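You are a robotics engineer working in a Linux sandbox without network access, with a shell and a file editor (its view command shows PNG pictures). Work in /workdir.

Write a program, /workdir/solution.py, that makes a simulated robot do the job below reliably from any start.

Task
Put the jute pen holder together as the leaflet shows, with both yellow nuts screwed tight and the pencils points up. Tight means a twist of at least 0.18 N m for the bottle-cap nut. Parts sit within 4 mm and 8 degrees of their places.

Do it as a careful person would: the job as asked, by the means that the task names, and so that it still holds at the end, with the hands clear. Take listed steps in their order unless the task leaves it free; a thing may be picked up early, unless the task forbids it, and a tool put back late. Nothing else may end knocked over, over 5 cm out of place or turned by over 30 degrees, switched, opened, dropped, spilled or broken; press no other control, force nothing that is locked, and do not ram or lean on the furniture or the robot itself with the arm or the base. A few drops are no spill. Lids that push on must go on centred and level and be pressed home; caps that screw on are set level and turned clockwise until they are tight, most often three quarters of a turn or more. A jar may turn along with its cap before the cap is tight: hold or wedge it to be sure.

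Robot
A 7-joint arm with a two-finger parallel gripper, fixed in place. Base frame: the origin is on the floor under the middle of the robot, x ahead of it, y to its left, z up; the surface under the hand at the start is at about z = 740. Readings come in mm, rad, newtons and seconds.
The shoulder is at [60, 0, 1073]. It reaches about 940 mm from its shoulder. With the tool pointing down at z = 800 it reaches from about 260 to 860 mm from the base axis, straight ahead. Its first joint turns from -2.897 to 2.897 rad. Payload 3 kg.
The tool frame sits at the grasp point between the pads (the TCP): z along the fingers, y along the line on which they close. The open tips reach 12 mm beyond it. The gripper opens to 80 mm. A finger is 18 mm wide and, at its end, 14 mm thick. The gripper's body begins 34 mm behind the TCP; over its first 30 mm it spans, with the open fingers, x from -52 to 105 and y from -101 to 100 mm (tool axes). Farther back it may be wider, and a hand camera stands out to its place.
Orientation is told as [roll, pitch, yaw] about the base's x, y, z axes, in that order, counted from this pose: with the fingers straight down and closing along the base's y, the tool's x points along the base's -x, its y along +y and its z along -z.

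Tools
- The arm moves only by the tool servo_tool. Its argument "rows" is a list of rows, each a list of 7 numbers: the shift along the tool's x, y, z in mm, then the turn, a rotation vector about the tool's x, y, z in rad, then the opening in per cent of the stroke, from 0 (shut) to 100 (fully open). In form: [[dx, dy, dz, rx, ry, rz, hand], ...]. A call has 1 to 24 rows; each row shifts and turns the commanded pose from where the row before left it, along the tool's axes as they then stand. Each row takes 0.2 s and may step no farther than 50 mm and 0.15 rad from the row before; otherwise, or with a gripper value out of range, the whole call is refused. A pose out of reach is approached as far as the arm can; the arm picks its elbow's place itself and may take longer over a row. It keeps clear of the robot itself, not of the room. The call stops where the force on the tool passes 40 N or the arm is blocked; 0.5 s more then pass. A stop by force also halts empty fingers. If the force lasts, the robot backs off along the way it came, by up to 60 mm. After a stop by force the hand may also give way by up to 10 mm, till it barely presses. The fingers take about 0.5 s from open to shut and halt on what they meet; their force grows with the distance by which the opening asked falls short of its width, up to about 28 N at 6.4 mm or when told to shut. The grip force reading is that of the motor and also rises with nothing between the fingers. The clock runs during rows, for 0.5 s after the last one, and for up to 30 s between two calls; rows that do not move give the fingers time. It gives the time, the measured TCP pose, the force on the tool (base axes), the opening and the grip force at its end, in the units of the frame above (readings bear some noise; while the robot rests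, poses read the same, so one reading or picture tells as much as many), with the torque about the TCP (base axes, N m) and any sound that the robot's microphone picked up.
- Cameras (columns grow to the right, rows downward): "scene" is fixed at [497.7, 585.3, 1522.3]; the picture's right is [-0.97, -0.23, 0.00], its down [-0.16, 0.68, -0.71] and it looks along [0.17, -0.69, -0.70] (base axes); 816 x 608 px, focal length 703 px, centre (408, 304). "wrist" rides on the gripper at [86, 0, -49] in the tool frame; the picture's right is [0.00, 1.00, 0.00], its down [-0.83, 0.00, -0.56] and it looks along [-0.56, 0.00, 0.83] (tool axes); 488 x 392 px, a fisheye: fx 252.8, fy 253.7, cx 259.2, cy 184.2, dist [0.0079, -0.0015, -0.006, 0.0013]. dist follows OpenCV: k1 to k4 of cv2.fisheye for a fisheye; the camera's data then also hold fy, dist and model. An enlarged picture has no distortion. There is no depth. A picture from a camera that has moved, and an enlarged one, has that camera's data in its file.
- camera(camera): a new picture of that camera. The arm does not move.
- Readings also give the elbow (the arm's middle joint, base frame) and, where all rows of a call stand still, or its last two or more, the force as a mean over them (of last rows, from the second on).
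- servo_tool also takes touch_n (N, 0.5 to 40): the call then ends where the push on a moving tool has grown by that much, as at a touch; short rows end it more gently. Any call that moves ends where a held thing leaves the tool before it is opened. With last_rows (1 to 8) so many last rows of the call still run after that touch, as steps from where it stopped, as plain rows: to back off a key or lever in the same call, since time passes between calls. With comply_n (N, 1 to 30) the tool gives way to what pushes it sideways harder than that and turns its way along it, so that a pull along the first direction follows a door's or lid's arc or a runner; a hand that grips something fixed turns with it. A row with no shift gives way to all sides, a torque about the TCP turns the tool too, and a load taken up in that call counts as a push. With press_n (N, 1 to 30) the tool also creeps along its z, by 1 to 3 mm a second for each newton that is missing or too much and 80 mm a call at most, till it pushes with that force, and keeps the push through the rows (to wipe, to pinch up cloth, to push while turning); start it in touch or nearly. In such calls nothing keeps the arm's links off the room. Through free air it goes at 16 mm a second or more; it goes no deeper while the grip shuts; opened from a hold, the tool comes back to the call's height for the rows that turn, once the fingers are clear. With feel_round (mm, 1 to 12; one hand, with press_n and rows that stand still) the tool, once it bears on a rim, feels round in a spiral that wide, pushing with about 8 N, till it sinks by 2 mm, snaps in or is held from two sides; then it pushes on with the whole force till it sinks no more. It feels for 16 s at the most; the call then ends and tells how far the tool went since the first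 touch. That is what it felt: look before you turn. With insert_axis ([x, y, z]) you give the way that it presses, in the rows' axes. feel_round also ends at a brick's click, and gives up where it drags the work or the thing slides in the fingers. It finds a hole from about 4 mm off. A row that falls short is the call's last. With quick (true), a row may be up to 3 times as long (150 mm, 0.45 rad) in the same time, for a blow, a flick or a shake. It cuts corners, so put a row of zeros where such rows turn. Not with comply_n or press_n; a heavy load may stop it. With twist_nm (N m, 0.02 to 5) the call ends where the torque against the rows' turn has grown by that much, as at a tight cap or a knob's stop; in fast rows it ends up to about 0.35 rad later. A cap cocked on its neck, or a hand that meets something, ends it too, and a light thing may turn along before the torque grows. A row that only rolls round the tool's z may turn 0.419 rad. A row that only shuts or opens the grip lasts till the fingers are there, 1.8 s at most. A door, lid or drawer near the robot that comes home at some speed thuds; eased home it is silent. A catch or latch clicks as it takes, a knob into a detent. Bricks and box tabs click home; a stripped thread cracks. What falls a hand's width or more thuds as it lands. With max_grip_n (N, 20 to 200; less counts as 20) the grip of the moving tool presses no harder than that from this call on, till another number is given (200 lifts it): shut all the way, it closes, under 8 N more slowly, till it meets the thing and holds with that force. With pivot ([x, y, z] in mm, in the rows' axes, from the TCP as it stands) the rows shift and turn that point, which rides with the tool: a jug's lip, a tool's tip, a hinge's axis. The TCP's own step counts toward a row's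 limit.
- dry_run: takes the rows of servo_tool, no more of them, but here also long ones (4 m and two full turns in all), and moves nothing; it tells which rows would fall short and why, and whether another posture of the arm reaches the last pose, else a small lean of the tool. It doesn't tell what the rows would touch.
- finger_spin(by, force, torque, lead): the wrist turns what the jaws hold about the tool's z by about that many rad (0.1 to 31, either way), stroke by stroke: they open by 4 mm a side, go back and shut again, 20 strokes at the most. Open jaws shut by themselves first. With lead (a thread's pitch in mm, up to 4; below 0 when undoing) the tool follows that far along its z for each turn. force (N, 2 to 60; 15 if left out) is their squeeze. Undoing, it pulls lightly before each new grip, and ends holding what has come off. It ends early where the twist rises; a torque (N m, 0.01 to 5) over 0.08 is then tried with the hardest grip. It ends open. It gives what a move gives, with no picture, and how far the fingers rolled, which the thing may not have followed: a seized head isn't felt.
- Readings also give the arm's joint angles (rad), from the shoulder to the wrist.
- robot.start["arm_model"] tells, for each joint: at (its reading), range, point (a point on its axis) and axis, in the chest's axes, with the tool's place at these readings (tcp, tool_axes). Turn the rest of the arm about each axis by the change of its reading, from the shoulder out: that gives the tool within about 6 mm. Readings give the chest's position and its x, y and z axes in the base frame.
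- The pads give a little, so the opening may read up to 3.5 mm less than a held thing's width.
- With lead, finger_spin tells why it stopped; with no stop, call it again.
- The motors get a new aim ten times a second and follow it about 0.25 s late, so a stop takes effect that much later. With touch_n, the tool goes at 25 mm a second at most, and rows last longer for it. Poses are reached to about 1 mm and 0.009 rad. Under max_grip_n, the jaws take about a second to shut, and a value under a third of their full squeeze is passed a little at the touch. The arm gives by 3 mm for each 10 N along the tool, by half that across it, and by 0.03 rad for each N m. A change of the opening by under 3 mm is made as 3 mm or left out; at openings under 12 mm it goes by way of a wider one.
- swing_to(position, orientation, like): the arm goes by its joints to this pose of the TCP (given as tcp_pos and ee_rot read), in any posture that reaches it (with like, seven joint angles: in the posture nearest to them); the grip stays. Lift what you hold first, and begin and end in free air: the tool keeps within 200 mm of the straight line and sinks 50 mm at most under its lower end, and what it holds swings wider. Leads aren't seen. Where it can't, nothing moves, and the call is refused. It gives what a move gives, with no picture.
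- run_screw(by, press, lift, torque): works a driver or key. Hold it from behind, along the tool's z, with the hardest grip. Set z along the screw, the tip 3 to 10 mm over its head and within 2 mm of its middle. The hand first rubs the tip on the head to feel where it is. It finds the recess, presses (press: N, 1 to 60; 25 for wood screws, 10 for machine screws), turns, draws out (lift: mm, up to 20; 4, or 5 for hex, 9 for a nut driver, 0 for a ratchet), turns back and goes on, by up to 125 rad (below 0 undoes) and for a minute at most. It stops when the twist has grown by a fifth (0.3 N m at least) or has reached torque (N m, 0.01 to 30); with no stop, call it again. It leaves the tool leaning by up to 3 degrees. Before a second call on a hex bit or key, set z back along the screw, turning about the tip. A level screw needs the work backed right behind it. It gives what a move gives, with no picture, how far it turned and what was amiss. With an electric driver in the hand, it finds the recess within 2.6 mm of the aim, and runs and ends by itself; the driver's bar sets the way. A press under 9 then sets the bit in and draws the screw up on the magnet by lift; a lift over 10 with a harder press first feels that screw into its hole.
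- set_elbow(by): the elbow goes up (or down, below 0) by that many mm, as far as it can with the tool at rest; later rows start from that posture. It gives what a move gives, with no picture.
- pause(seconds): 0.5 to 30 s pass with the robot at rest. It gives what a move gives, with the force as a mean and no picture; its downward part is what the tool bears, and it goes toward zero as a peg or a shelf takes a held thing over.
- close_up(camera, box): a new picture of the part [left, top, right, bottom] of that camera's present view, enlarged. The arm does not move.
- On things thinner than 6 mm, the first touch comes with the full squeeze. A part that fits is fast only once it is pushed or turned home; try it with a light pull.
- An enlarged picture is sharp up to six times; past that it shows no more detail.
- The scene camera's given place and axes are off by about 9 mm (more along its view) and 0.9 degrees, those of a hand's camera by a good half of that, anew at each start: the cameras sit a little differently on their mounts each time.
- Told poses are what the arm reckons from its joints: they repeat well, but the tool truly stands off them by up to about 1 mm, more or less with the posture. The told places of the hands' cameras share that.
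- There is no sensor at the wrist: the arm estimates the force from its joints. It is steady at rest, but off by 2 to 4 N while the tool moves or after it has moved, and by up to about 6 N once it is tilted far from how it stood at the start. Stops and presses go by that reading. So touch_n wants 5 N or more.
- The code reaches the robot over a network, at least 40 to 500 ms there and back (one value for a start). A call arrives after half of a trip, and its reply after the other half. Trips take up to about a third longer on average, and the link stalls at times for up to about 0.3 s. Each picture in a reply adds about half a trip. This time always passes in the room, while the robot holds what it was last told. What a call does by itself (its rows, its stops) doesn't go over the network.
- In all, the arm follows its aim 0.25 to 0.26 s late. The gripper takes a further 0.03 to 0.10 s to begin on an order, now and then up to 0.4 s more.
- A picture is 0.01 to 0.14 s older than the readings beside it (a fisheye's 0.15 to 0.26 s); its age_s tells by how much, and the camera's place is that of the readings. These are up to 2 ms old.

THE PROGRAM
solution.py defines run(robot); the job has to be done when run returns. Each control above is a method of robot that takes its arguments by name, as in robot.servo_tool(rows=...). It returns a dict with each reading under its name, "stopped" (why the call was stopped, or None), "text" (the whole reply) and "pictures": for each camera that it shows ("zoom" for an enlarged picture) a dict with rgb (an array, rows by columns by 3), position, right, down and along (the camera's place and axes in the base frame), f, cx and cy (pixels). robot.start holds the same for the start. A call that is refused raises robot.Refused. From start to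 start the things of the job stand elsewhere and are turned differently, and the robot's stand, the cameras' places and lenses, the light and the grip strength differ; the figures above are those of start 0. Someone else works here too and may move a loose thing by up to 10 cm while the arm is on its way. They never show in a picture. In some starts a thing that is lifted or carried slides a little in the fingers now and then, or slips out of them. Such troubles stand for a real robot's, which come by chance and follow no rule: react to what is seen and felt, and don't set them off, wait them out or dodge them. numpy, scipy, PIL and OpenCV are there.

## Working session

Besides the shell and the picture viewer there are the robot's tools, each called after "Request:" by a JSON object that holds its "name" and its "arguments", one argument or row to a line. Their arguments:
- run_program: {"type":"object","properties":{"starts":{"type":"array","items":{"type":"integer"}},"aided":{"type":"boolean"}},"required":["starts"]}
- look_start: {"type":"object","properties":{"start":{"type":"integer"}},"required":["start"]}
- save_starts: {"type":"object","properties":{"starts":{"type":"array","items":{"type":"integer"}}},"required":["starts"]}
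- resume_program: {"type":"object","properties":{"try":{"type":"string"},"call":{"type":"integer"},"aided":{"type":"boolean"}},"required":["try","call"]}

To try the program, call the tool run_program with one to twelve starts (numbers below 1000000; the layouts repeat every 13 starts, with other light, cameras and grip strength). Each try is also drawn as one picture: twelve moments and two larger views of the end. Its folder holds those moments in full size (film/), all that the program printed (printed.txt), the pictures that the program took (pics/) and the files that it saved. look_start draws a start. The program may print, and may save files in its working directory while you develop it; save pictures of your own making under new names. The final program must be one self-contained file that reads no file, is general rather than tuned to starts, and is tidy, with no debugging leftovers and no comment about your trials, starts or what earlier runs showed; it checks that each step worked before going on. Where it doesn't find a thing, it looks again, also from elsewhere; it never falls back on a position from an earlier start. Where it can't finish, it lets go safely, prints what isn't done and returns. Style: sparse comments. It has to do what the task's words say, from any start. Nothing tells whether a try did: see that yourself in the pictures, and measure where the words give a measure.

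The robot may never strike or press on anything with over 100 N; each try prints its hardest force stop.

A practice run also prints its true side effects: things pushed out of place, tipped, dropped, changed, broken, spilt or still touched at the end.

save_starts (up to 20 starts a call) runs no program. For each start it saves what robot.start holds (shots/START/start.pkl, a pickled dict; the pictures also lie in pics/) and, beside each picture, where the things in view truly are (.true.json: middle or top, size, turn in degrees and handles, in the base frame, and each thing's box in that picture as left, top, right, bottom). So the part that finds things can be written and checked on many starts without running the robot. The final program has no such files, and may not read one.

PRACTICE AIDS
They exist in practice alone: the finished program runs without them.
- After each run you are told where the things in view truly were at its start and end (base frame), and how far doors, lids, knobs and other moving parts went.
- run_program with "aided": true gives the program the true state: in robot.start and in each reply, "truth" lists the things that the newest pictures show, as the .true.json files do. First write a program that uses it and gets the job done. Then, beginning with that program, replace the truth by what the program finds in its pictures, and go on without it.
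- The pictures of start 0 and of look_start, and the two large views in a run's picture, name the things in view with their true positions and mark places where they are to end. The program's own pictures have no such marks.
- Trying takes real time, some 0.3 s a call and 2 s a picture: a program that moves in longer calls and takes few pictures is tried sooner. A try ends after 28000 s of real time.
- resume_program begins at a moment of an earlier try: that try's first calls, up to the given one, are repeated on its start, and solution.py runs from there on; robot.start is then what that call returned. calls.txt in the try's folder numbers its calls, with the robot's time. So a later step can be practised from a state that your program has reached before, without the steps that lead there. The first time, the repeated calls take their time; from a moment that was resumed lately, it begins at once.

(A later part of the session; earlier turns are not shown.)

```bash
cd /workdir && cat src/c_solid.py src/d_parts.py src/e_fit.py
```

```text
# ---------------------------------------------------------------- solids

class Solid:
    """A box or an upright cylinder of one paint, perhaps with holes."""

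    def __init__(self, round_, pose, half, paint, holes=()):
        self.round, self.pose, self.half = round_, pose, np.array(half, float)
        self.paint, self.holes = paint, holes

    def squashed(self, factor):
        return Solid(self.round, self.pose, self.half * (1, factor, 1), self.paint,
                     [hole.squashed(factor) for hole in self.holes])

    def span(self, origin, rays):
        """Where rays enter and leave it."""
        o, d = (origin - self.pose.p) @ self.pose.R, rays @ self.pose.R
        d = np.where(np.abs(d) < 1e-9, 1e-9, d)
        a, b = (-self.half - o) / d, (self.half - o) / d
        enter, leave = np.minimum(a, b).max(1), np.maximum(a, b).min(1)
        if self.round:
            o, d = o[:2] / self.half[:2], d[:, :2] / self.half[:2]
            dd = (d ** 2).sum(1)
            middle = -(d @ o) / dd
            square = middle ** 2 - (o @ o - 1) / dd
            root = np.sqrt(np.maximum(square, 0))
            enter = np.where(square > 0, np.maximum(enter, middle - root), np.inf)
            leave = np.minimum(leave, middle + root)
        return enter, leave

    def hit(self, origin, rays):
        """Depth and paint of what rays meet first."""
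        enter, leave = self.span(origin, rays)
        paint = np.full(len(rays), self.paint, "U8")
        for hole in self.holes:
            a, b = hole.span(origin, rays)
            through = (a <= enter + 1e-3) & (b > enter)
            enter = np.where(through, b + 1e-3, enter)
            paint[through] = hole.paint
        return np.where((enter < leave) & (enter > 0), enter, np.inf), paint

    def edges(self, eye, step):
        """Points and tangents along its rims and outlines."""
        lines = []
        points, tangents = [], []
        if self.round:
            a, b, h = self.half
            angles = np.linspace(0, 2 * np.pi, max(16, int(2 * np.pi * a / step)), endpoint=False)
            c, s = np.cos(angles), np.sin(angles)
            for z in (-h, h):
                points.append(np.column_stack([a * c, b * s, np.full(len(c), z)]))
                tangents.append(unit(np.column_stack([-a * s, b * c, 0 * c])))
            e = (eye - self.pose.p) @ self.pose.R / self.half
            away = np.hypot(e[0], e[1])
            if away > 1:
                for side in (-1, 1):
                    angle = np.arctan2(e[1], e[0]) + side * np.arccos(1 / away)
                    lines.append((np.array([a * np.cos(angle), b * np.sin(angle), 0]), 2))
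        else:
            for axis in range(3):
                for signs in itertools.product((-1, 1), repeat=2):
                    lines.append((np.insert(signs, axis, 0) * self.half, axis))
        for middle, axis in lines:
            n = max(1, int(2 * self.half[axis] / step))
            along = ((np.arange(n) + 0.5) / n * 2 - 1) * self.half[axis]
            points.append(middle + np.outer(along, np.eye(3)[axis]))
            tangents.append(np.tile(np.eye(3)[axis], (n, 1)))
        return self.pose(np.vstack(points)), np.vstack(tangents) @ self.pose.R.T

    def cloud(self):
        step = 3 if self.half.max() < 140 else 10
        x, y, z = (np.linspace(-h, h, int(2 * h / step) + 2) for h in self.half)
        if self.round:
            r = self.half[0]
            turns = np.linspace(0, 2 * np.pi, int(2 * np.pi * r / step) + 6, endpoint=False)
            polar = [(r, h) for h in z] + [(a, h) for a in np.arange(r - step, 0, -step) for h in z[[0, -1]]]
            points = np.vstack([np.column_stack([a * np.cos(turns), a * np.sin(turns), h + 0 * turns])
                                for a, h in polar])
        else:
            faces = (x[[0, -1]], y, z), (x, y[[0, -1]], z), (x, y, z[[0, -1]])
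            points = np.vstack([np.stack(np.meshgrid(*face), -1).reshape(-1, 3) for face in faces])
        points = self.pose(points)
        return points[self.distance(points) < 0.1]

    def distance(self, points):
        q = np.abs((points - self.pose.p) @ self.pose.R)
        if self.round:
            q = np.stack([np.hypot(q[..., 0], q[..., 1]), q[..., 2]], -1) - self.half[1:]
        else:
            q = q - self.half
        distance = np.linalg.norm(np.maximum(q, 0), axis=-1) + np.minimum(q.max(-1), 0)
        for hole in self.holes:
            if hole.half[0] > 15:
                q = (points - hole.pose.p) @ hole.pose.R
                distance = np.maximum(distance, hole.half[0] - np.hypot(q[..., 0], q[..., 1]))
        return distance


def box(xs, ys, zs, paint="", holes=()):
    limits = np.array([xs, ys, zs], float)
    return Solid(False, Pose(limits.mean(1)), np.abs(limits[:, 1] - limits[:, 0]) / 2, paint, holes)


def disc(radius, zs, paint="", at=(0, 0), holes=()):
    return Solid(True, Pose((*at, np.mean(zs))), (radius, radius, (zs[1] - zs[0]) / 2), paint, holes)


def tube(outer, inner, zs, paint, at=(0, 0), lining=None):
    return disc(outer, zs, paint, at, [disc(inner, zs, lining or paint, at)])


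class Thing:
    def __init__(self, kind, solids, pose):
        self.kind, self.solids, self.pose = kind, solids, pose

    def points(self):
        return self.pose(np.vstack([solid.cloud for solid in self.solids]))

    def at(self, pose):
        return Thing(self.kind, self.solids, pose)

    def distance(self, points):
        local = self.pose.inv()(points)
        return np.min([solid.distance(local) for solid in self.solids], 0)


def cast(things, eye, rays):
    """Depth, paint and owner of what each ray meets first."""
    depth = np.full(len(rays), np.inf)
    paint = np.full(len(rays), "", "U8")
    owner = np.full(len(rays), -1)
    for i, thing in enumerate(things):
        origin, local = thing.pose.inv()(eye), rays @ thing.pose.R
        for solid in thing.solids:
            d, p = solid.hit(origin, local)
            nearer = d < depth
            depth[nearer], paint[nearer], owner[nearer] = d[nearer], p[nearer], i
    return depth, paint, owner


# ---------------------------------------------------------------- the kit and the hand (mm)

SIDES = (-1, 1)
SLAB, BLOCK_TOP, COLLAR_TOP, STUD_TOP = 18, 46, 30, 66
ROW, CAN_X, STUD_X, HOLE_Y, HOLE_X = 16, 33, 105, -41, 42
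TALL, SHORT, REEL, YOKE, NUT, BANGLE, DIVIDER, EARS, PENCIL = 117, 70, 34, 5, 15, 12, 56, 16, 135


def can(height):
    return [disc(24.9, (1.5, height - 0.8), "twine", holes=[disc(21.1, (2, height - 0.8), "copper")])]


def divider(paint, slot_up):
    thick, middle, top = (-1.9, 1.9), DIVIDER / 2, DIVIDER
    solids = [box((s * 2.5, s * 19.7), thick, (0, top - EARS), paint) for s in SIDES]
    solids += [box((s * 2.5, s * 25), thick, (top - EARS, top), paint) for s in SIDES]
    return solids + [box((-2.6, 2.6), thick, (0, middle) if slot_up else (middle, top), paint)]


def pencil(paint):
    """Its z runs from the butt to the point."""
    cone = [disc(3.2 - 0.56 * i, (116.5 + 3 * i, 119.5 + 3 * i), "cedar") for i in range(4)]
    return [disc(3.5, (0, 116.5), paint), *cone, disc(0.7, (128.5, PENCIL))]


SHAPES = {
    "base": [
        box((-124.9, 124.9), (-54.9, 54.9), (3, SLAB - 0.3), "marble"),
        box((-61.9, 61.9), (HOLE_Y - 11, HOLE_Y + 11), (SLAB - 0.3, BLOCK_TOP - 0.7), "block",
            [disc(4.3, (SLAB + 2, BLOCK_TOP - 0.7), "hole", (i * HOLE_X, HOLE_Y)) for i in (-1, 0, 1)]),
        *(tube(29.2, 26.4, (SLAB - 0.3, COLLAR_TOP - 1.2), "brass", (s * CAN_X, ROW)) for s in SIDES),
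        *(disc(2.95, (SLAB - 0.3, STUD_TOP - 0.5), "steel", (s * STUD_X, ROW)) for s in SIDES)],
    "tall can": can(TALL),
    "short can": can(SHORT),
    "reel": [disc(13.4, (0.3, 2.6), "beech"), disc(12.55, (2.6, REEL - 2.8), "thread"),
             disc(13.4, (REEL - 2.8, REEL - 0.5), "beech", holes=[disc(3.6, (0, REEL - 0.5), "hole")])],
    "yoke": [box((-66, 66), (-34.1, 34.1), (0.8, 4.2), "teal",
                 [disc(26.35, (0.8, 4.2), "teal", (s * CAN_X, 0)) for s in SIDES]),
             *(box((s * 66, s * 121), (-16.1, 16.1), (0.8, 4.2), "teal",
                   [disc(4.1, (0.8, 4.2), "teal", (s * STUD_X, 0))]) for s in SIDES)],
    "nut": [disc(14.85, (0, NUT - 1.3), "yellow")],
    "red bangle": [tube(29.85, 26.3, (0.9, BANGLE - 1.1), "red")],
    "green bangle": [tube(29.85, 26.3, (0.9, BANGLE - 1.1), "green")],
    "orange divider": divider("orange", True),
    "blue divider": divider("blue", False),
    "leaflet": [Solid(False, Pose(R=rot(EX * -28.5 * DEG)) * Pose((0, 1, 150)), (211, 1, 150), "paper"),
                box((-211, 211), (150, 230), (0, 120))],
    "cradle": [*(box((s * 55, s * 65), (-34, 34), (0, 16)) for s in SIDES), box((-55, 55), (-7, 7), (0, 6))],
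    "divider rack": [box((-30, 30), (-41, 41), (0, 17))],
    "pencil rack": [box((-43, 43), (-51, 51), (0, 4)),
                    *(box((s * 33, s * 43), (-51, 51), (4, 14.5)) for s in SIDES)],
    **{paint + " pencil": pencil(paint) for paint in ("red", "yellow", "blue")},
}


def part(kind, pose):
    return Thing(kind, SHAPES[kind], pose)


def fingers(opening, painted=False):
    pad, side = ("pad", "finger") if painted else ("", "")
    solids = []
    for s in SIDES:
        y = opening / 2
        solids += [box((-8.5, 8.5), (s * y, s * (y + 9.8)), (-5.5, 10.2), pad),
                   box((-8.5, 8.5), (s * (y + 9.8), s * (y + 14.8)), (-5.5, 10.2), side),
                   box((-10.5, 10.5), (s * (y + 8), s * (y + 20)), (-16, -4.5)),
                   box((-11, 11), (s * (y + 10), s * (y + 26)), (-36, -16))]
    return solids


def hand_body():
    camera = Solid(False, Pose((87, 0, -64), rot(EY * -34 * DEG)), (13, 13, 13), "")
    stalk = Solid(False, Pose((54, 0, -82), rot(EY * -24 * DEG)), (28, 6, 6), "")
    return [box((-20, 20), (-101, 101), (-50, -34)), box((-25, 25), (-103, 101), (-80, -50)),
            box((-31, 31), (-104, 101), (-112, -80)), box((-52, -28), (-17, 17), (-85, -44)),
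            camera, stalk, disc(45, (-175, -108)), box((-22, 22), (-100, 96), (-152, -112))]


HAND = hand_body()


# ---------------------------------------------------------------- fitting outlines

# hue and its tolerance in degrees, least and most saturation
PAINTS = {
    "teal": (177, 20, 0.28, 1.0),
    "green": (105, 45, 0.28, 1.0),
    "red": (2, 13, 0.46, 1.0),
    "yellow": (49, 11, 0.52, 1.0),
    "orange": (22, 10, 0.64, 1.0),
    "blue": (226, 20, 0.28, 1.0),
    "brass": (48, 9, 0.38, 1.0),
    "block": (18, 9, 0.24, 0.70),
    "copper": (14, 18, 0.72, 1.0),
    "beech": (39, 6, 0.28, 0.62),
    "cedar": (35, 12, 0.15, 0.58),
    "twine": (31, 9, 0.22, 0.60),
    "wood": (31, 6, 0.24, 0.54),
    "marble": (0, 180, 0.0, 0.22),
    "paper": (0, 180, 0.0, 0.20),
    "thread": (0, 180, 0.0, 0.32),
    "steel": (0, 180, 0.0, 0.28),
    "finger": (0, 180, 0.0, 0.25),
}
WOOD = np.array([1.0, 0.8, 0.59])
DARK = ("hole", "pad")
CLOSE_TO_WOOD = ("beech", "cedar", "twine")
BLEACHED = ("yellow", "orange", "red", "beech")


def soft(x):
    return 0.5 + 0.5 * np.tanh(x)


def likeness(rgb, paint):
    hue, tolerance, least, most = PAINTS[paint]
    hsv = cv2.cvtColor(np.ascontiguousarray(rgb, np.float32), cv2.COLOR_RGB2HSV)
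    glare = soft((rgb[..., 0] - 238) / 8) if paint in BLEACHED else 0
    off = np.abs((hsv[..., 0] - hue - 8 * glare + 180) % 360 - 180)
    like = soft((tolerance + 8 * glare - off) / 2.5) if tolerance < 180 else np.ones_like(off)
    if least > 0:
        like = like * soft((hsv[..., 1] - least * (1 - 0.45 * glare)) / 0.05)
    if most < 1:
        like = like * soft((most - hsv[..., 1]) / 0.05)
    return like


def white_balance(views):
    """Gains that give the commonest colour, the table's, its usual tint."""
    pixels = np.vstack([view.rgb[view.clear][::7] for view in views]) + 1
    tints, tint = np.log(pixels / pixels[:, :1]), np.log(WOOD)
    for reach in (0.4, 0.15, 0.08, 0.08):
        near = np.abs(tints - tint).max(1) < reach
        if near.any():
            tint = np.median(tints[near], 0)
    return (WOOD / np.exp(tint)).astype(np.float32)


def side_score(paint, beyond, near, far):
    """How well colours on the two sides of an edge fit a paint on the near side."""
    if paint in DARK:
        return soft(np.log((far.sum(-1) + 20) / (near.sum(-1) + 20)) / 0.15 - 1)
    if paint not in PAINTS or (paint, beyond) == ("twine", "copper"):
        return np.ones(near.shape[:-1])
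    score = 0.05 + 0.95 * likeness(near, paint)
    if not beyond and paint not in CLOSE_TO_WOOD:
        score = score * (1 - 0.8 * likeness(far, paint))
    return score


class Outline:
    """Points where a thing's paint meets another in one view."""

    def __init__(self, view, camera, thing, others=(), step=2.0):
        self.view = view
        eye = thing.pose.inv()(camera.p)
        shapes = [s for solid in thing.solids if solid.paint for s in (solid, *solid.holes)]
        found = [shape.edges(eye, step) for shape in shapes]
        self.shape = np.concatenate([np.full(len(p), i) for i, (p, _) in enumerate(found)])
        self.points, tangents = (np.vstack(column) for column in zip(*found))
        self.across = unit(np.cross(tangents, self.points - eye))
        uv = view.project(thing.pose(self.points), camera)
        ahead = (thing.pose(self.points) - camera.p) @ camera.R[:, 2] > 10
        tangents = tangents[self.keep(view.inside(uv, 6) & ahead)]

        world, across = thing.pose(self.points), self.across @ thing.pose.R.T
        reach = np.linalg.norm(world - camera.p, axis=1)
        offsets = np.array([-1.0, -0.04, 0.04, 1.0])
        rays = unit(world + offsets[:, None, None] * across - camera.p).reshape(-1, 3)
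        depth, paint, owner = (a.reshape(4, -1) for a in cast([thing, *others], camera.p, rays))
        mine = (owner[1:3] == 0) & (np.abs(depth[1:3] - reach) < 2.5)
        clean = (paint[0] == paint[1]) & (paint[2] == paint[3]) & (paint[1] != paint[2])
        covered = ((owner > 0) & (depth < reach - 2.5)).any(0)
        painted = (mine & (paint[1:3] != "")).any(0)
        self.paints, self.foreign = paint[1:3].T, owner[1:3].T > 0
        tangents = tangents[self.keep(painted & clean & ~covered)]

        self.uv = view.project(thing.pose(self.points), camera)
        self.along = unit(view.project(thing.pose(self.points + 0.1 * tangents), camera) - self.uv)
        outward = (view.project(thing.pose(self.points + 0.1 * self.across), camera) - self.uv) * 10
        self.normal = self.along[:, ::-1] * (1, -1)
        self.scale = (outward * self.normal).sum(1)
        self.normal *= np.sign(self.scale)[:, None]
        self.scale = np.abs(self.scale)

    def keep(self, mask):
        for name in ("points", "across", "shape", "paints", "foreign"):
            if hasattr(self, name):
                setattr(self, name, getattr(self, name)[mask])
        return mask

    def scan(self, reach, taps):
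        """Scores each place within reach (mm) across the outline as the edge."""
        self.pitch = np.maximum(reach * self.scale / taps, 0.7)
        self.taps = taps
        offsets = np.arange(-taps - 3, taps + 4) * self.pitch[:, None]
        line = self.uv[:, None] + offsets[..., None] * self.normal[:, None]
        spread = np.maximum(0.3 * self.scale, 1)[:, None, None] * self.along[:, None]
        colour = np.mean([self.view.sample(line + k * spread) for k in (-1, -0.5, 0, 0.5, 1)], 0)
        slope = ndimage.gaussian_filter1d(colour, 1.1, axis=1, order=1)[:, 3:-3]
        self.slope = np.linalg.norm(slope, axis=-1)
        contrast = self.slope / (colour[:, 3:-3].mean(-1) + 25)
        self.score = contrast / (contrast + 0.04) * self.view.inside(line[:, 3:-3])
        for a, b in set(map(tuple, self.paints)):
            rows = (self.paints == (a, b)).all(1)
            before, after = colour[rows, :-6], colour[rows, 6:]
            for side, fits in enumerate((side_score(a, b, before, after), side_score(b, a, after, before))):
                self.score[rows] *= np.maximum(fits, 0.35 * self.foreign[rows, side, None])

    def match(self, expected, width):
        """Takes the best edge near each expected offset (pixels)."""
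        rows = np.arange(len(self.uv))
        slope = self.slope
        peak = np.zeros(slope.shape, bool)
        peak[:, 1:-1] = (slope[:, 1:-1] >= slope[:, :-2]) & (slope[:, 1:-1] > slope[:, 2:])
        offsets = np.arange(-self.taps, self.taps + 1) * self.pitch[:, None]
        width = np.maximum(width * self.scale, 1.5 * self.pitch)[:, None]
        value = peak * self.score * np.exp(-0.5 * ((offsets - expected[:, None]) / width) ** 2)
        best = np.clip(value.argmax(1), 1, 2 * self.taps - 1)
        a, b, c = (slope[rows, best + k] for k in (-1, 0, 1))
        fine = np.clip(0.5 * (a - c) / np.minimum(a - 2 * b + c, -1e-6), -0.5, 0.5)
        self.offset = offsets[rows, best] + fine * self.pitch
        self.weight = self.score[rows, best] * (value[rows, best] > 0.03)

    def shift(self, camera, pose):
        return ((self.view.project(pose(self.points), camera) - self.uv) * self.normal).sum(1)


class Sight:
    """A thing in a view; place(x) gives the camera's and the thing's pose for parameters x."""

    def __init__(self, view, thing, place, others=(), step=2.0):
        self.view, self.thing, self.place, self.others, self.step = view, thing, place, others, step

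    def outline(self, x):
        camera, pose = self.place(x)
        outline = Outline(self.view, camera, self.thing.at(pose), self.others, self.step)
        nudges = np.eye(len(x)) * 1e-4
        outline.jacobian = np.column_stack([outline.shift(*self.place(x + d)) / 1e-4 for d in nudges])
        return outline


def fit(sights, sigma, trials=None, reaches=(2.5, 1.0), x=None):
    """Parameters that lay the outlines on the pictures' edges, and the share of them that fits."""
    sigma = np.asarray(sigma, float)
    x = np.zeros(len(sigma)) if x is None else np.array(x, float)
    if trials is not None:
        total = np.zeros(len(trials))
        for o in (sight.outline(x) for sight in sights):
            if len(o.uv):
                shifts = trials @ o.jacobian.T
                o.scan(np.percentile(np.abs(shifts / o.scale).max(0), 80) + 1, 30)
                score = ndimage.maximum_filter1d(o.score, 3, axis=1)
                index = np.rint(shifts / o.pitch).astype(int) + o.taps
                valid = (index >= 0) & (index <= 2 * o.taps)
                total += (score[np.arange(len(o.uv)), np.clip(index, 0, 2 * o.taps)] * valid).sum(1)
        x = x + trials[(total * np.exp(-((trials / sigma) ** 2).sum(1) / 60)).argmax()]
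    share = 0.0
    for reach in reaches:
        outlines = [o for o in (sight.outline(x) for sight in sights) if len(o.uv)]
        if sum(len(o.uv) for o in outlines) < 10:
            return x, 0.0
        for o in outlines:
            o.scan(reach, 14)
        scale = np.concatenate([o.scale for o in outlines])
        jacobian = np.vstack([o.jacobian for o in outlines]) / scale[:, None]
        step = np.zeros(len(x))
        for width in reach * np.array([0.7, 0.4, 0.25]):
            for o in outlines:
                o.match(o.jacobian @ step, width)
            offset = np.concatenate([o.offset for o in outlines]) / scale
            weight = np.concatenate([o.weight for o in outlines])
            noise = np.hypot(0.5 * width, 0.4 / scale)
            for _ in range(4):
                error = offset - jacobian @ step
                w = weight / (1 + (error / noise) ** 2) ** 2 / (2 * noise) ** 2
                normal = (jacobian.T * w) @ jacobian + np.diag(sigma ** -2)
                step = np.linalg.solve(normal, jacobian.T @ (w * offset) - x / sigma ** 2)
        x = x + step
        error = offset - jacobian @ step
        share = np.mean((weight > 0.12) & (np.abs(error) < np.hypot(0.4, 0.8 / scale)))
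    return x, float(share)


def grid(size, **axes):
    """Trial parameters: for each index ('i0', ...) a pair of reach and spacing."""
    ranges = [np.zeros(1)] * size
    for name, (reach, spacing) in axes.items():
        n = int(round(reach / spacing))
        ranges[int(name[1:])] = np.arange(-n, n + 1) * spacing
    return np.array(list(itertools.product(*ranges)))
```

```bash
cd /workdir && cat src/f_arm.py src/g_chart.py src/g_world.py src/h_plan.py
```

```text
# ---------------------------------------------------------------- arm and cameras

class Arm:
    def __init__(self, robot):
        self.robot, self.reading = robot, robot.start
        self.kin = Kinematics(robot.start)
        self.aim = self.pose
        self.opening = 80.0

    @property
    def pose(self):
        return reading_pose(self.reading)

    @property
    def joints(self):
        return np.array(self.reading["joint angles"])

    @property
    def width(self):
        return self.reading["grip_width"]

    @property
    def gripping(self):
        return self.reading["grasp_force"] > 1.5 and self.width > max(self.opening + 0.8, 1.2)

    def rows(self, poses, step, turn):
        rows, last = [], self.aim
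        for pose in poses:
            spin = rotvec(last.R.T @ pose.R)
            n = int(np.ceil(max(np.linalg.norm(pose.p - last.p) / step, np.linalg.norm(spin) / turn, 1e-9)))
            for i in range(n):
                shift = (pose.p - last.p) / n @ last.R @ rot(spin * i / n)
                rows.append([*map(float, shift), *map(float, spin / n), self.opening / 0.8])
            last = pose
        return rows

    def send(self, rows, **guard):
        for i in range(0, len(rows), 24):
            self.reading = self.robot.servo_tool(rows=rows[i:i + 24], **guard)
            if self.reading["stopped"]:
                return False
        return True

    def still(self, count):
        return [[0, 0, 0, 0, 0, 0, self.opening / 0.8]] * count

    def move(self, *poses, step=40, turn=0.14, rest=2, free=True, **guard):
        """Straight through the poses. A free move ends in the air, where the reading shows the aim."""
        done = self.send(self.rows(poses, step, turn) + self.still(rest), **guard)
        self.aim = self.pose if free or not done else poses[-1]
        return done

    def grip(self, opening):
        wider, self.opening = opening > self.width, float(np.clip(opening, 0, 80))
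        self.send(self.still(2))
        if wider:
            self.aim = self.pose

    def swing(self, pose, joints):
        angles = Rotation.from_matrix(pose.R @ DOWN).as_euler("xyz")
        try:
            self.reading = self.robot.swing_to(position=pose.p.tolist(), orientation=angles.tolist(),
                                               like=[float(q) for q in joints])
        except self.robot.Refused:
            return False
        self.send(self.still(1))
        self.aim = self.pose
        return True


class Eyes:
    """Takes pictures and corrects them for the wrist camera's mounting and colour cast."""

    def __init__(self, arm):
        self.arm, self.robot = arm, arm.robot
        self.lens = View(self.robot.start["pictures"]["wrist"])
        self.mount, self.pictures = arm.pose.inv() * self.lens.told, 1
        self.correction = np.zeros(6)
        self.gains = np.ones(3, np.float32)

    def camera(self, tool):
        return (tool * self.mount).nudged(self.correction)

    def correct(self, view):
        view.camera = view.told.nudged(self.correction)
        if view.dist is not None:
            view.clear = view.uncovered([view.hand])
        return view

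    def wrist(self, picture):
        view = View(picture)
        view.rgb *= self.gains
        self.pictures += 1
        off = (self.arm.pose * self.mount).inv() * view.told
        self.mount = self.mount.nudged(np.r_[off.p, rotvec(off.R)] / self.pictures)
        view.tool, view.width = view.told * self.mount.inv(), self.arm.width
        view.hand = Thing("hand", HAND + fingers(view.width), view.tool)
        return self.correct(view)

    def wide(self):
        return self.wrist(self.robot.camera(camera="wrist")["pictures"]["wrist"])

    def zoom(self, points, margin):
        """A close-up of these points and of margin (mm) round them."""
        camera = self.camera(self.arm.pose)
        around = np.vstack([camera.R.T[:2], -camera.R.T[:2]]) * margin
        uv = self.lens.project((np.reshape(points, (-1, 1, 3)) + around).reshape(-1, 3), camera)
        size = self.lens.rgb.shape[1::-1]
        low, high = np.clip(uv.min(0), 0, size), np.clip(uv.max(0), 0, size)
        if (high - low).min() < 12:
            return self.wide()
        reply = self.robot.close_up(camera="wrist", box=[float(v) for v in (*low, *high)])
        return self.wrist(reply["pictures"]["zoom"])

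    def looking_at(self, point, axes, distance):
        """The tool's pose that shows the point from that far, clear of the fingers."""
        camera = self.camera(Pose(R=axes))
        return Pose(point - distance * camera.R @ rot(EX * 8 * DEG) @ EZ - camera.p, axes)


# ---------------------------------------------------------------- searching the table

CELL = 2.5
MARKS = ("teal", "green", "red", "yellow", "orange", "blue", "brass", "block", "marble", "copper", "hole", "beech")


def stencil(thing):
    """For each of a thing's paints: its height and where it shows from above."""
    reach = max(np.abs(thing.pose(s.edges(EZ, 10)[0])[:, :2]).max() for s in thing.solids) * 1.15 + 14
    axis = np.arange(-int(reach / CELL), int(reach / CELL) + 1) * CELL
    x, y = np.meshgrid(axis, axis)
    eye = EZ * 2e4
    rays = unit(np.column_stack([x.ravel(), y.ravel(), 0 * x.ravel()]) - eye)
    paints = cast([thing], eye, rays)[1]
    filled = [Solid(s.round, s.pose, s.half, "") for s in thing.solids]
    heights = eye[2] + rays[:, 2] * cast([Thing("", filled, thing.pose)], eye, rays)[0]
    return [(paint, round(np.median(heights[paints == paint])), (paints == paint).reshape(x.shape))
            for paint in MARKS if (paints == paint).sum() > 3]


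class Chart:
    """Wide views laid on level planes, to look for things by their paints."""

    def __init__(self, views, table, centre, reach):
        self.views, self.table = views, table
        axis = np.arange(-reach, reach, CELL)
        self.x, self.y = np.meshgrid(centre[0] + axis, centre[1] + axis)
        self.masks = [view.clear.astype(np.float32) for view in views]
        self.places = {}

    def explain(self, thing):
        """Leaves out the pixels that show this thing."""
        for view, mask in zip(self.views, self.masks):
            mask *= view.uncovered([thing], 0)

    def samples(self, paint, height):
        if height not in self.places:
            points = np.stack([self.x, self.y, np.full(self.x.shape, self.table + height)], -1)
            self.places[height] = [view.project(points).astype(np.float32) for view in self.views]
        for view, mask, uv in zip(self.views, self.masks, self.places[height]):
            if paint in ("hole", "beech"):
                light = np.log(view.rgb.sum(-1) + 20)
                light -= cv2.GaussianBlur(light, (0, 0), 5 if paint == "hole" else 14)
                like = soft((-0.25 - light) / 0.1) if paint == "hole" else soft((light - 0.1) / 0.08)
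                like = like * (likeness(view.rgb, paint) if paint == "beech" else 1)
            else:
                like = likeness(view.rgb, paint)
            yield view.sample(uv, like.astype(np.float32)), view.sample(uv, mask) * view.inside(uv)

    def layer(self, paint, height):
        likes, seen = map(np.array, zip(*self.samples(paint, height)))
        count = seen.sum(0)
        return (likes * seen).sum(0) / (count + 0.3), count / (count + 0.3)

    def find(self, thing, yaws, count):
        """The likeliest poses, with scores, of a thing that rests on the table as given."""
        layers = [(*self.layer(paint, height), mask) for paint, height, mask in stencil(thing)]
        best, turn = np.full(self.x.shape, -1.0), np.zeros(self.x.shape)
        for yaw in yaws:
            score = 0
            for like, seen, mask in layers:
                spin = cv2.getRotationMatrix2D((len(mask) // 2,) * 2, -yaw / DEG, 1)
                inner = cv2.warpAffine(mask.astype(np.float32), spin, mask.shape)
                away = ndimage.distance_transform_edt(inner < 0.5) * CELL
                outer = ((away > 4) & (away < 11)).astype(np.float32)
                shown = np.maximum(cv2.filter2D(seen, -1, inner / inner.sum()), 0.6)
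                score = score + cv2.filter2D(like, -1, inner / inner.sum() - outer / outer.sum()) / shown
            better = score > best
            best[better], turn[better] = score[better], yaw
        found = []
        for _ in range(count):
            at = np.unravel_index(best.argmax(), best.shape)
            found.append((best[at] / len(layers), flat(self.x[at], self.y[at], self.table, turn[at]) * thing.pose))
            best[np.hypot(self.x - self.x[at], self.y - self.y[at]) < 26] = -1
        return found


# ---------------------------------------------------------------- what stands where

class Skyline:
    """How high things stand at and near each place."""

    def __init__(self, points, table):
        heights = np.full((400, 400), float(table))
        np.maximum.at(heights, self.cells(points), points[:, 2])
        self.heights = ndimage.maximum_filter(heights, 7)

    @staticmethod
    def cells(points):
        return tuple(np.clip(points[:, :2] // 6 + 200, 0, 399).astype(int).T)

    def room(self, points):
        return (points[:, 2] - self.heights[self.cells(points)]).min()


class World:
    def __init__(self, table):
        self.table = table
        self.base = None
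        self.loose, self.fitted, self.fixed, self.walls = [], [], [], []
        self.clutter = self.bare = np.zeros((0, 2))

    def things(self, *without):
        everything = [self.base, *self.fitted, *self.loose, *self.fixed]
        return [thing for thing in everything if thing and not any(thing is other for other in without)]

    def around(self, point, *without):
        return [thing for thing in self.things(*without) if thing.distance(point) < 130]

    def move_base(self, pose):
        shift = pose * self.base.pose.inv()
        for thing in (self.base, *self.fitted):
            thing.pose = shift * thing.pose

    def obstacles(self, point, *without, reach=300):
        """Points of what surely stands near a point, and of how low and how high unknown things may stand."""
        layers = [np.column_stack([self.clutter, np.full(len(self.clutter), self.table + h)]) for h in (24, 53)]
        known = np.vstack([np.zeros((0, 3)), *(thing.points() for thing in self.things(*without) + self.walls)])
        return [p[np.linalg.norm(p[:, :2] - point[:2], axis=1) < reach] for p in (known, *layers)]

    def skyline(self):
        return Skyline(np.vstack(self.obstacles(np.zeros(3), reach=np.inf)), self.table)

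    def arm_room(self, joints):
        """How far wrist and forearm keep from the walls and the leaflet."""
        points = np.linspace(joints[3], joints[5], 5)
        big = self.walls + [thing for thing in self.fixed if thing.kind == "leaflet"]
        return min([100] + [thing.distance(points).min() - 70 for thing in big])

    def hidden(self, eye, points, *without):
        """The share of these points that other things hide."""
        away = np.reshape(points, (-1, 3)) - eye
        return np.mean(cast(self.things(*without), eye, unit(away))[0] < np.linalg.norm(away, axis=1) - 3)

    def free_spot(self, near, shoulder, *without):
        """A bare place on the table that is easy to reach."""
        taken = np.vstack(self.obstacles(near, *without, reach=np.inf))[:, :2]
        room = cKDTree(taken).query(self.bare)[0]
        radius = np.linalg.norm(self.bare - shoulder[:2], axis=1)
        cost = np.linalg.norm(self.bare - near[:2], axis=1) + 5 * np.maximum(np.abs(radius - 550) - 120, 0)
        return np.r_[self.bare[(cost + 20 * np.maximum(95 - room, 0)).argmin()], self.table]


# ---------------------------------------------------------------- choosing grasps

PAD = 3.0
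EYE = np.array([86.0, 0.0, -49.0])
ROUND = np.arange(0, 360, 10) * DEG
TWOFOLD = np.array([0, np.pi])
TILTS = (0, 10, 18, 25, 32, 40, 47, 54, -10, -20, -30, -38, -46, -54)
HAND_POINTS = np.vstack([solid.edges(EZ, 25)[0] for solid in HAND])


class Grasp:
    """The tool's pose in a part's frame, with the pads' middle at a point of it."""

    def __init__(self, point, width, tilt, yaw=0, roll=0, cost=0.0):
        axes = tool_axes(yaw * DEG, tilt * DEG, roll * DEG)
        self.pose = Pose(np.array(point, float) - axes[:, 2] * PAD, axes)
        self.width, self.cost = width, cost + 0.4 * (tilt / 20) ** 2 + 0.1 * abs(roll)


def over(floor, tilt):
    """The lowest height of the pads' middle that keeps the tips off a floor."""
    return floor + 10.6 * np.cos(tilt * DEG) + 8.5 * abs(np.sin(tilt * DEG))


def round_grasps(width, heights):
    """Across a round part: by its middle, or a little short of it where the hand leans far."""
    return [Grasp((-np.sign(t) * short, 0, max(h, over(0, t))), width, t, cost=c + 0.6 * short)
            for t in TILTS for h, c in heights for short in ((0, 5) if abs(t) > 28 else (0,))]


def grasps(kind):
    """The ways to hold a part, the turns about its axis that leave it the same, and how it may be rocked."""
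    if kind.endswith("can"):
        top = TALL if kind == "tall can" else SHORT
        return round_grasps(50, [(top - 17, 0), (top - 8, 2), (top / 2, 2)]), ROUND, (0, 6, -6)
    if kind == "reel":
        return round_grasps(26, [(20, 0), (26, 2), (32, 5)]), ROUND, (0, 8, -8, 16, -16)
    if kind == "nut":
        return round_grasps(30, [(0, 0), (17, 4)]), ROUND, (0, 7, -7, 14, -14)
    if kind.endswith("bangle"):
        return round_grasps(60, [(0, 0)]), ROUND, (0,)
    if kind == "yoke":
        return [Grasp((x, 0, max(z, over(floor, t))), width, t, yaw=180, roll=r, cost=x / 30 + c)
                for x, width in ((44, 68), (52, 68), (79, 32)) for z, floor, c in ((4, -8, 0), (8, -2, 1.5))
                for t in (0, 8, 16, 25, 34) for r in (0, -5, 5, -10, 10) if width * np.tan(abs(r) * DEG) < 7
                ], TWOFOLD, (0,)
    if kind.endswith("divider"):
        holds = [(t, DIVIDER - depth, c) for t in TILTS for depth, c in ((5, 0), (1, 1.5))]
        faces = [Grasp((x, 0, h), 4, t, cost=c + 0.5 + abs(x - 13 * np.sign(-t or 1)) / 13)
                 for x in (0, 13, -13) for t, h, c in holds]
        edges = [Grasp((0, 0, h), 50, t, yaw=90 + skew, cost=c + abs(skew) / 5)
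                 for skew in (0, 11, -11) for t, h, c in holds]
        lying = [Grasp((0, np.sign(t) * 12.3, DIVIDER - 6), 50, t, yaw=90, cost=5) for t in (46, 60, -46, -60)]
        return faces + edges + lying, TWOFOLD, (0,)
    return [Grasp((np.sign(t) * high, 0, z), 7, t, cost=c + abs(z - 72) / 10 + abs(t - 54) / 40 - 0.4 * (t / 20) ** 2)
            for z in (62, 72, 82) for high, c in ((1.5, 0), (4, 1), (10.7, 6)) for t in (46, 54, 62, 70, -68, -78)
            ], np.arange(0, 360, 6) * DEG, (0,)


def clearance(solids, tool, points):
    local = tool.inv()(points)
    near = local[(np.abs(local - (20, 0, -80)) < (115, 130, 125)).all(1)]
    return min([25.0] + [solid.distance(near).min() for solid in solids if len(near)])


def way_out(tool):
    """Upwards, in the plane between the pads."""
    return unit(EZ - tool.R[:, 1] * tool.R[2, 1])


class Stance:
    """A pose of the tool on a part, how wide the fingers may open there, and what speaks against it."""

    def __init__(self, pose, spin, cost):
        self.pose, self.spin, self.cost = pose, spin, cost
        self.opening = self.room = self.joints = None
        self.lift = self.stroke = 0


class Site:
    """Where a part is to be taken or left."""

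    def __init__(self, kin, world, thing, pose, gaps, hover):
        self.kin, self.world, self.thing, self.pose = kin, world, thing, pose
        self.gaps, self.hover = gaps, hover
        self.hard, self.low, self.tall = world.obstacles(pose.p, thing)

    def stances(self, grasp, spins, rocks=(0,), lift=0):
        """Stances within reach, the handiest first."""
        found = []
        for spin, rock in itertools.product(spins, rocks):
            tool = self.pose.up(lift) * Pose(R=rot(EZ * spin)) * grasp.pose
            if tool.R[2, 2] > -0.15 or abs(tool.R[2, 1]) > 0.45:
                continue
            middle, axes = tool(EZ * PAD), rot(np.cross(tool.R[:, 1], EZ) * rock * DEG) @ tool.R
            tool = Pose(middle - axes[:, 2] * PAD, axes)
            slack = self.kin.slack(tool)
            if slack > 0:
                heading = np.arctan2(-tool.R[0, 1], tool.R[1, 1])
                cost = 0.25 * abs(wrap(heading - self.kin.azimuth(tool.p))) + 0.25 * abs(rock)
                found.append(Stance(tool, spin, cost + 4 * np.exp(-slack / 15) + 4 * np.exp(-slack / 3)))
        return sorted(found, key=lambda stance: stance.cost)

    def admits(self, stance, width):
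        """Checks a stance against the surroundings and the arm, and adds to its cost."""
        pose, table = stance.pose, self.world.table
        body = pose(HAND_POINTS)[:, 2].min() - table
        tips = pose([(x, y * (width / 2 + 19), 12) for x in (-7, 7) for y in SIDES])
        if body < 2 or tips[:, 2].min() < table + 0.3:
            return False
        body = min(body, clearance(HAND, pose, self.hard))
        if body < 0.5:
            return False
        options = []
        for gap in self.gaps:
            opening = min(width + 2 * gap, 80)
            room = min(clearance(fingers(opening), pose.moved(way_out(pose) * h), self.hard) for h in (0, 9))
            options.append((0.3 * max(0, 3.5 - room) ** 2 + 0.3 * (self.gaps[0] - gap), opening, room))
            if room > 3.5:
                break
        cost, stance.opening, room = min(options)
        stance.room = min(room, body)
        q = stance.joints = self.kin.posture(pose) if room > 0 else None
        high = None if q is None else self.kin.solve(pose.up(self.hover), q)
        if high is None or self.world.arm_room(self.kin.forward(q)[1]) < 0:
            return False
        cost += 0.06 * max(0, 9 - body) ** 2 + 3 * (clearance(HAND, pose, self.tall) < 3)
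        cost += 6 * (clearance(HAND + fingers(stance.opening), pose, self.low) < 3)
        cost += 2 * self.world.hidden(pose.up(self.hover)(EYE), pose(EZ * PAD), self.thing)
        stance.cost += cost + max(self.kin.strain(q), self.kin.strain(high))
        return True

    def best(self, stances, width, limit):
        best = None
        for stance in stances:
            if stance.cost >= limit:
                break
            if self.admits(stance, width) and stance.cost < limit:
                best, limit = stance, stance.cost
        return best

    def stroke(self, stances, width):
        """The best clockwise run of stances, told by its first one."""
        usable = {round(s.spin / DEG / 10) % 36: s for s in stances
                  if self.admits(s, width) and s.room > 2.5 and s.cost < 6}
        best = None
        for first, stance in usable.items():
            run = [stance]
            while len(run) < 15 and (first - len(run)) % 36 in usable:
                run.append(usable[(first - len(run)) % 36])
                if np.abs(run[-1].joints - run[-2].joints).max() > 0.6:
                    break
                cost = np.mean([s.cost for s in run]) + 25 / (len(run) - 1)
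                if len(run) > 4 and (not best or cost < best[0]):
                    best = cost, stance, (len(run) - 1) * 10 * DEG
        if best:
            cost, stance, stance.stroke = best
            stance.cost = cost
            return stance


class Target(Site):
    """Where a part is to be left. Where the hand cannot follow it down, it may drop by so much."""

    def __init__(self, kin, world, thing, pose, host=None, drop=0):
        super().__init__(kin, world, thing, pose, (4, 3), 60)
        self.host, self.drop = host, drop

    def lift(self, grasp):
        if not self.host:
            return self.drop
        points = self.host.points()
        for lift in range(0, self.drop + 1, 2):
            tool = self.pose.up(lift) * grasp.pose
            if clearance(HAND, tool, points) > 2.5 and clearance(fingers(grasp.width), tool, points) > 1:
                return lift
        return None

    def stance(self, grasp, limit=60):
        lift = self.lift(grasp)
        if lift is None:
            return None
        put = self.best(self.stances(grasp, grasps(self.thing.kind)[1], lift=lift), grasp.width, limit - 0.12 * lift)
        if put:
            put.lift, put.cost = lift, put.cost + 0.12 * lift
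        return put


def plan_move(thing, target):
    """The best grasp for taking a part to a target, with the stance to take it in, or None."""
    family, spins, rocks = grasps(thing.kind)
    here = Site(target.kin, target.world, thing, thing.pose, (7, 5, 3), 50)
    own = part(thing.kind, Pose()).points()
    best, limit = None, 40
    for grasp in sorted(family, key=lambda g: g.cost):
        if grasp.cost < limit and clearance(HAND, grasp.pose, own) >= 2:
            pick = here.best(here.stances(grasp, spins, rocks), grasp.width, limit - grasp.cost)
            put = pick and target.stance(grasp, limit - grasp.cost - pick.cost)
            if put:
                best, limit = (grasp, pick), grasp.cost + pick.cost + put.cost
    return best


def plan_strokes(kin, world, nut, seat):
    """The stance that allows the longest turns of a nut in its seat, or None."""
    site = Site(kin, world, nut, seat, (4, 3), 60)
    best, limit = None, 14
    for grasp in sorted(grasps("nut")[0], key=lambda g: g.cost):
        stance = grasp.cost + 2 < limit and site.stroke(site.stances(grasp, ROUND), grasp.width)
        if stance and grasp.cost + stance.cost < limit:
            best, limit = stance, grasp.cost + stance.cost
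    return best
```

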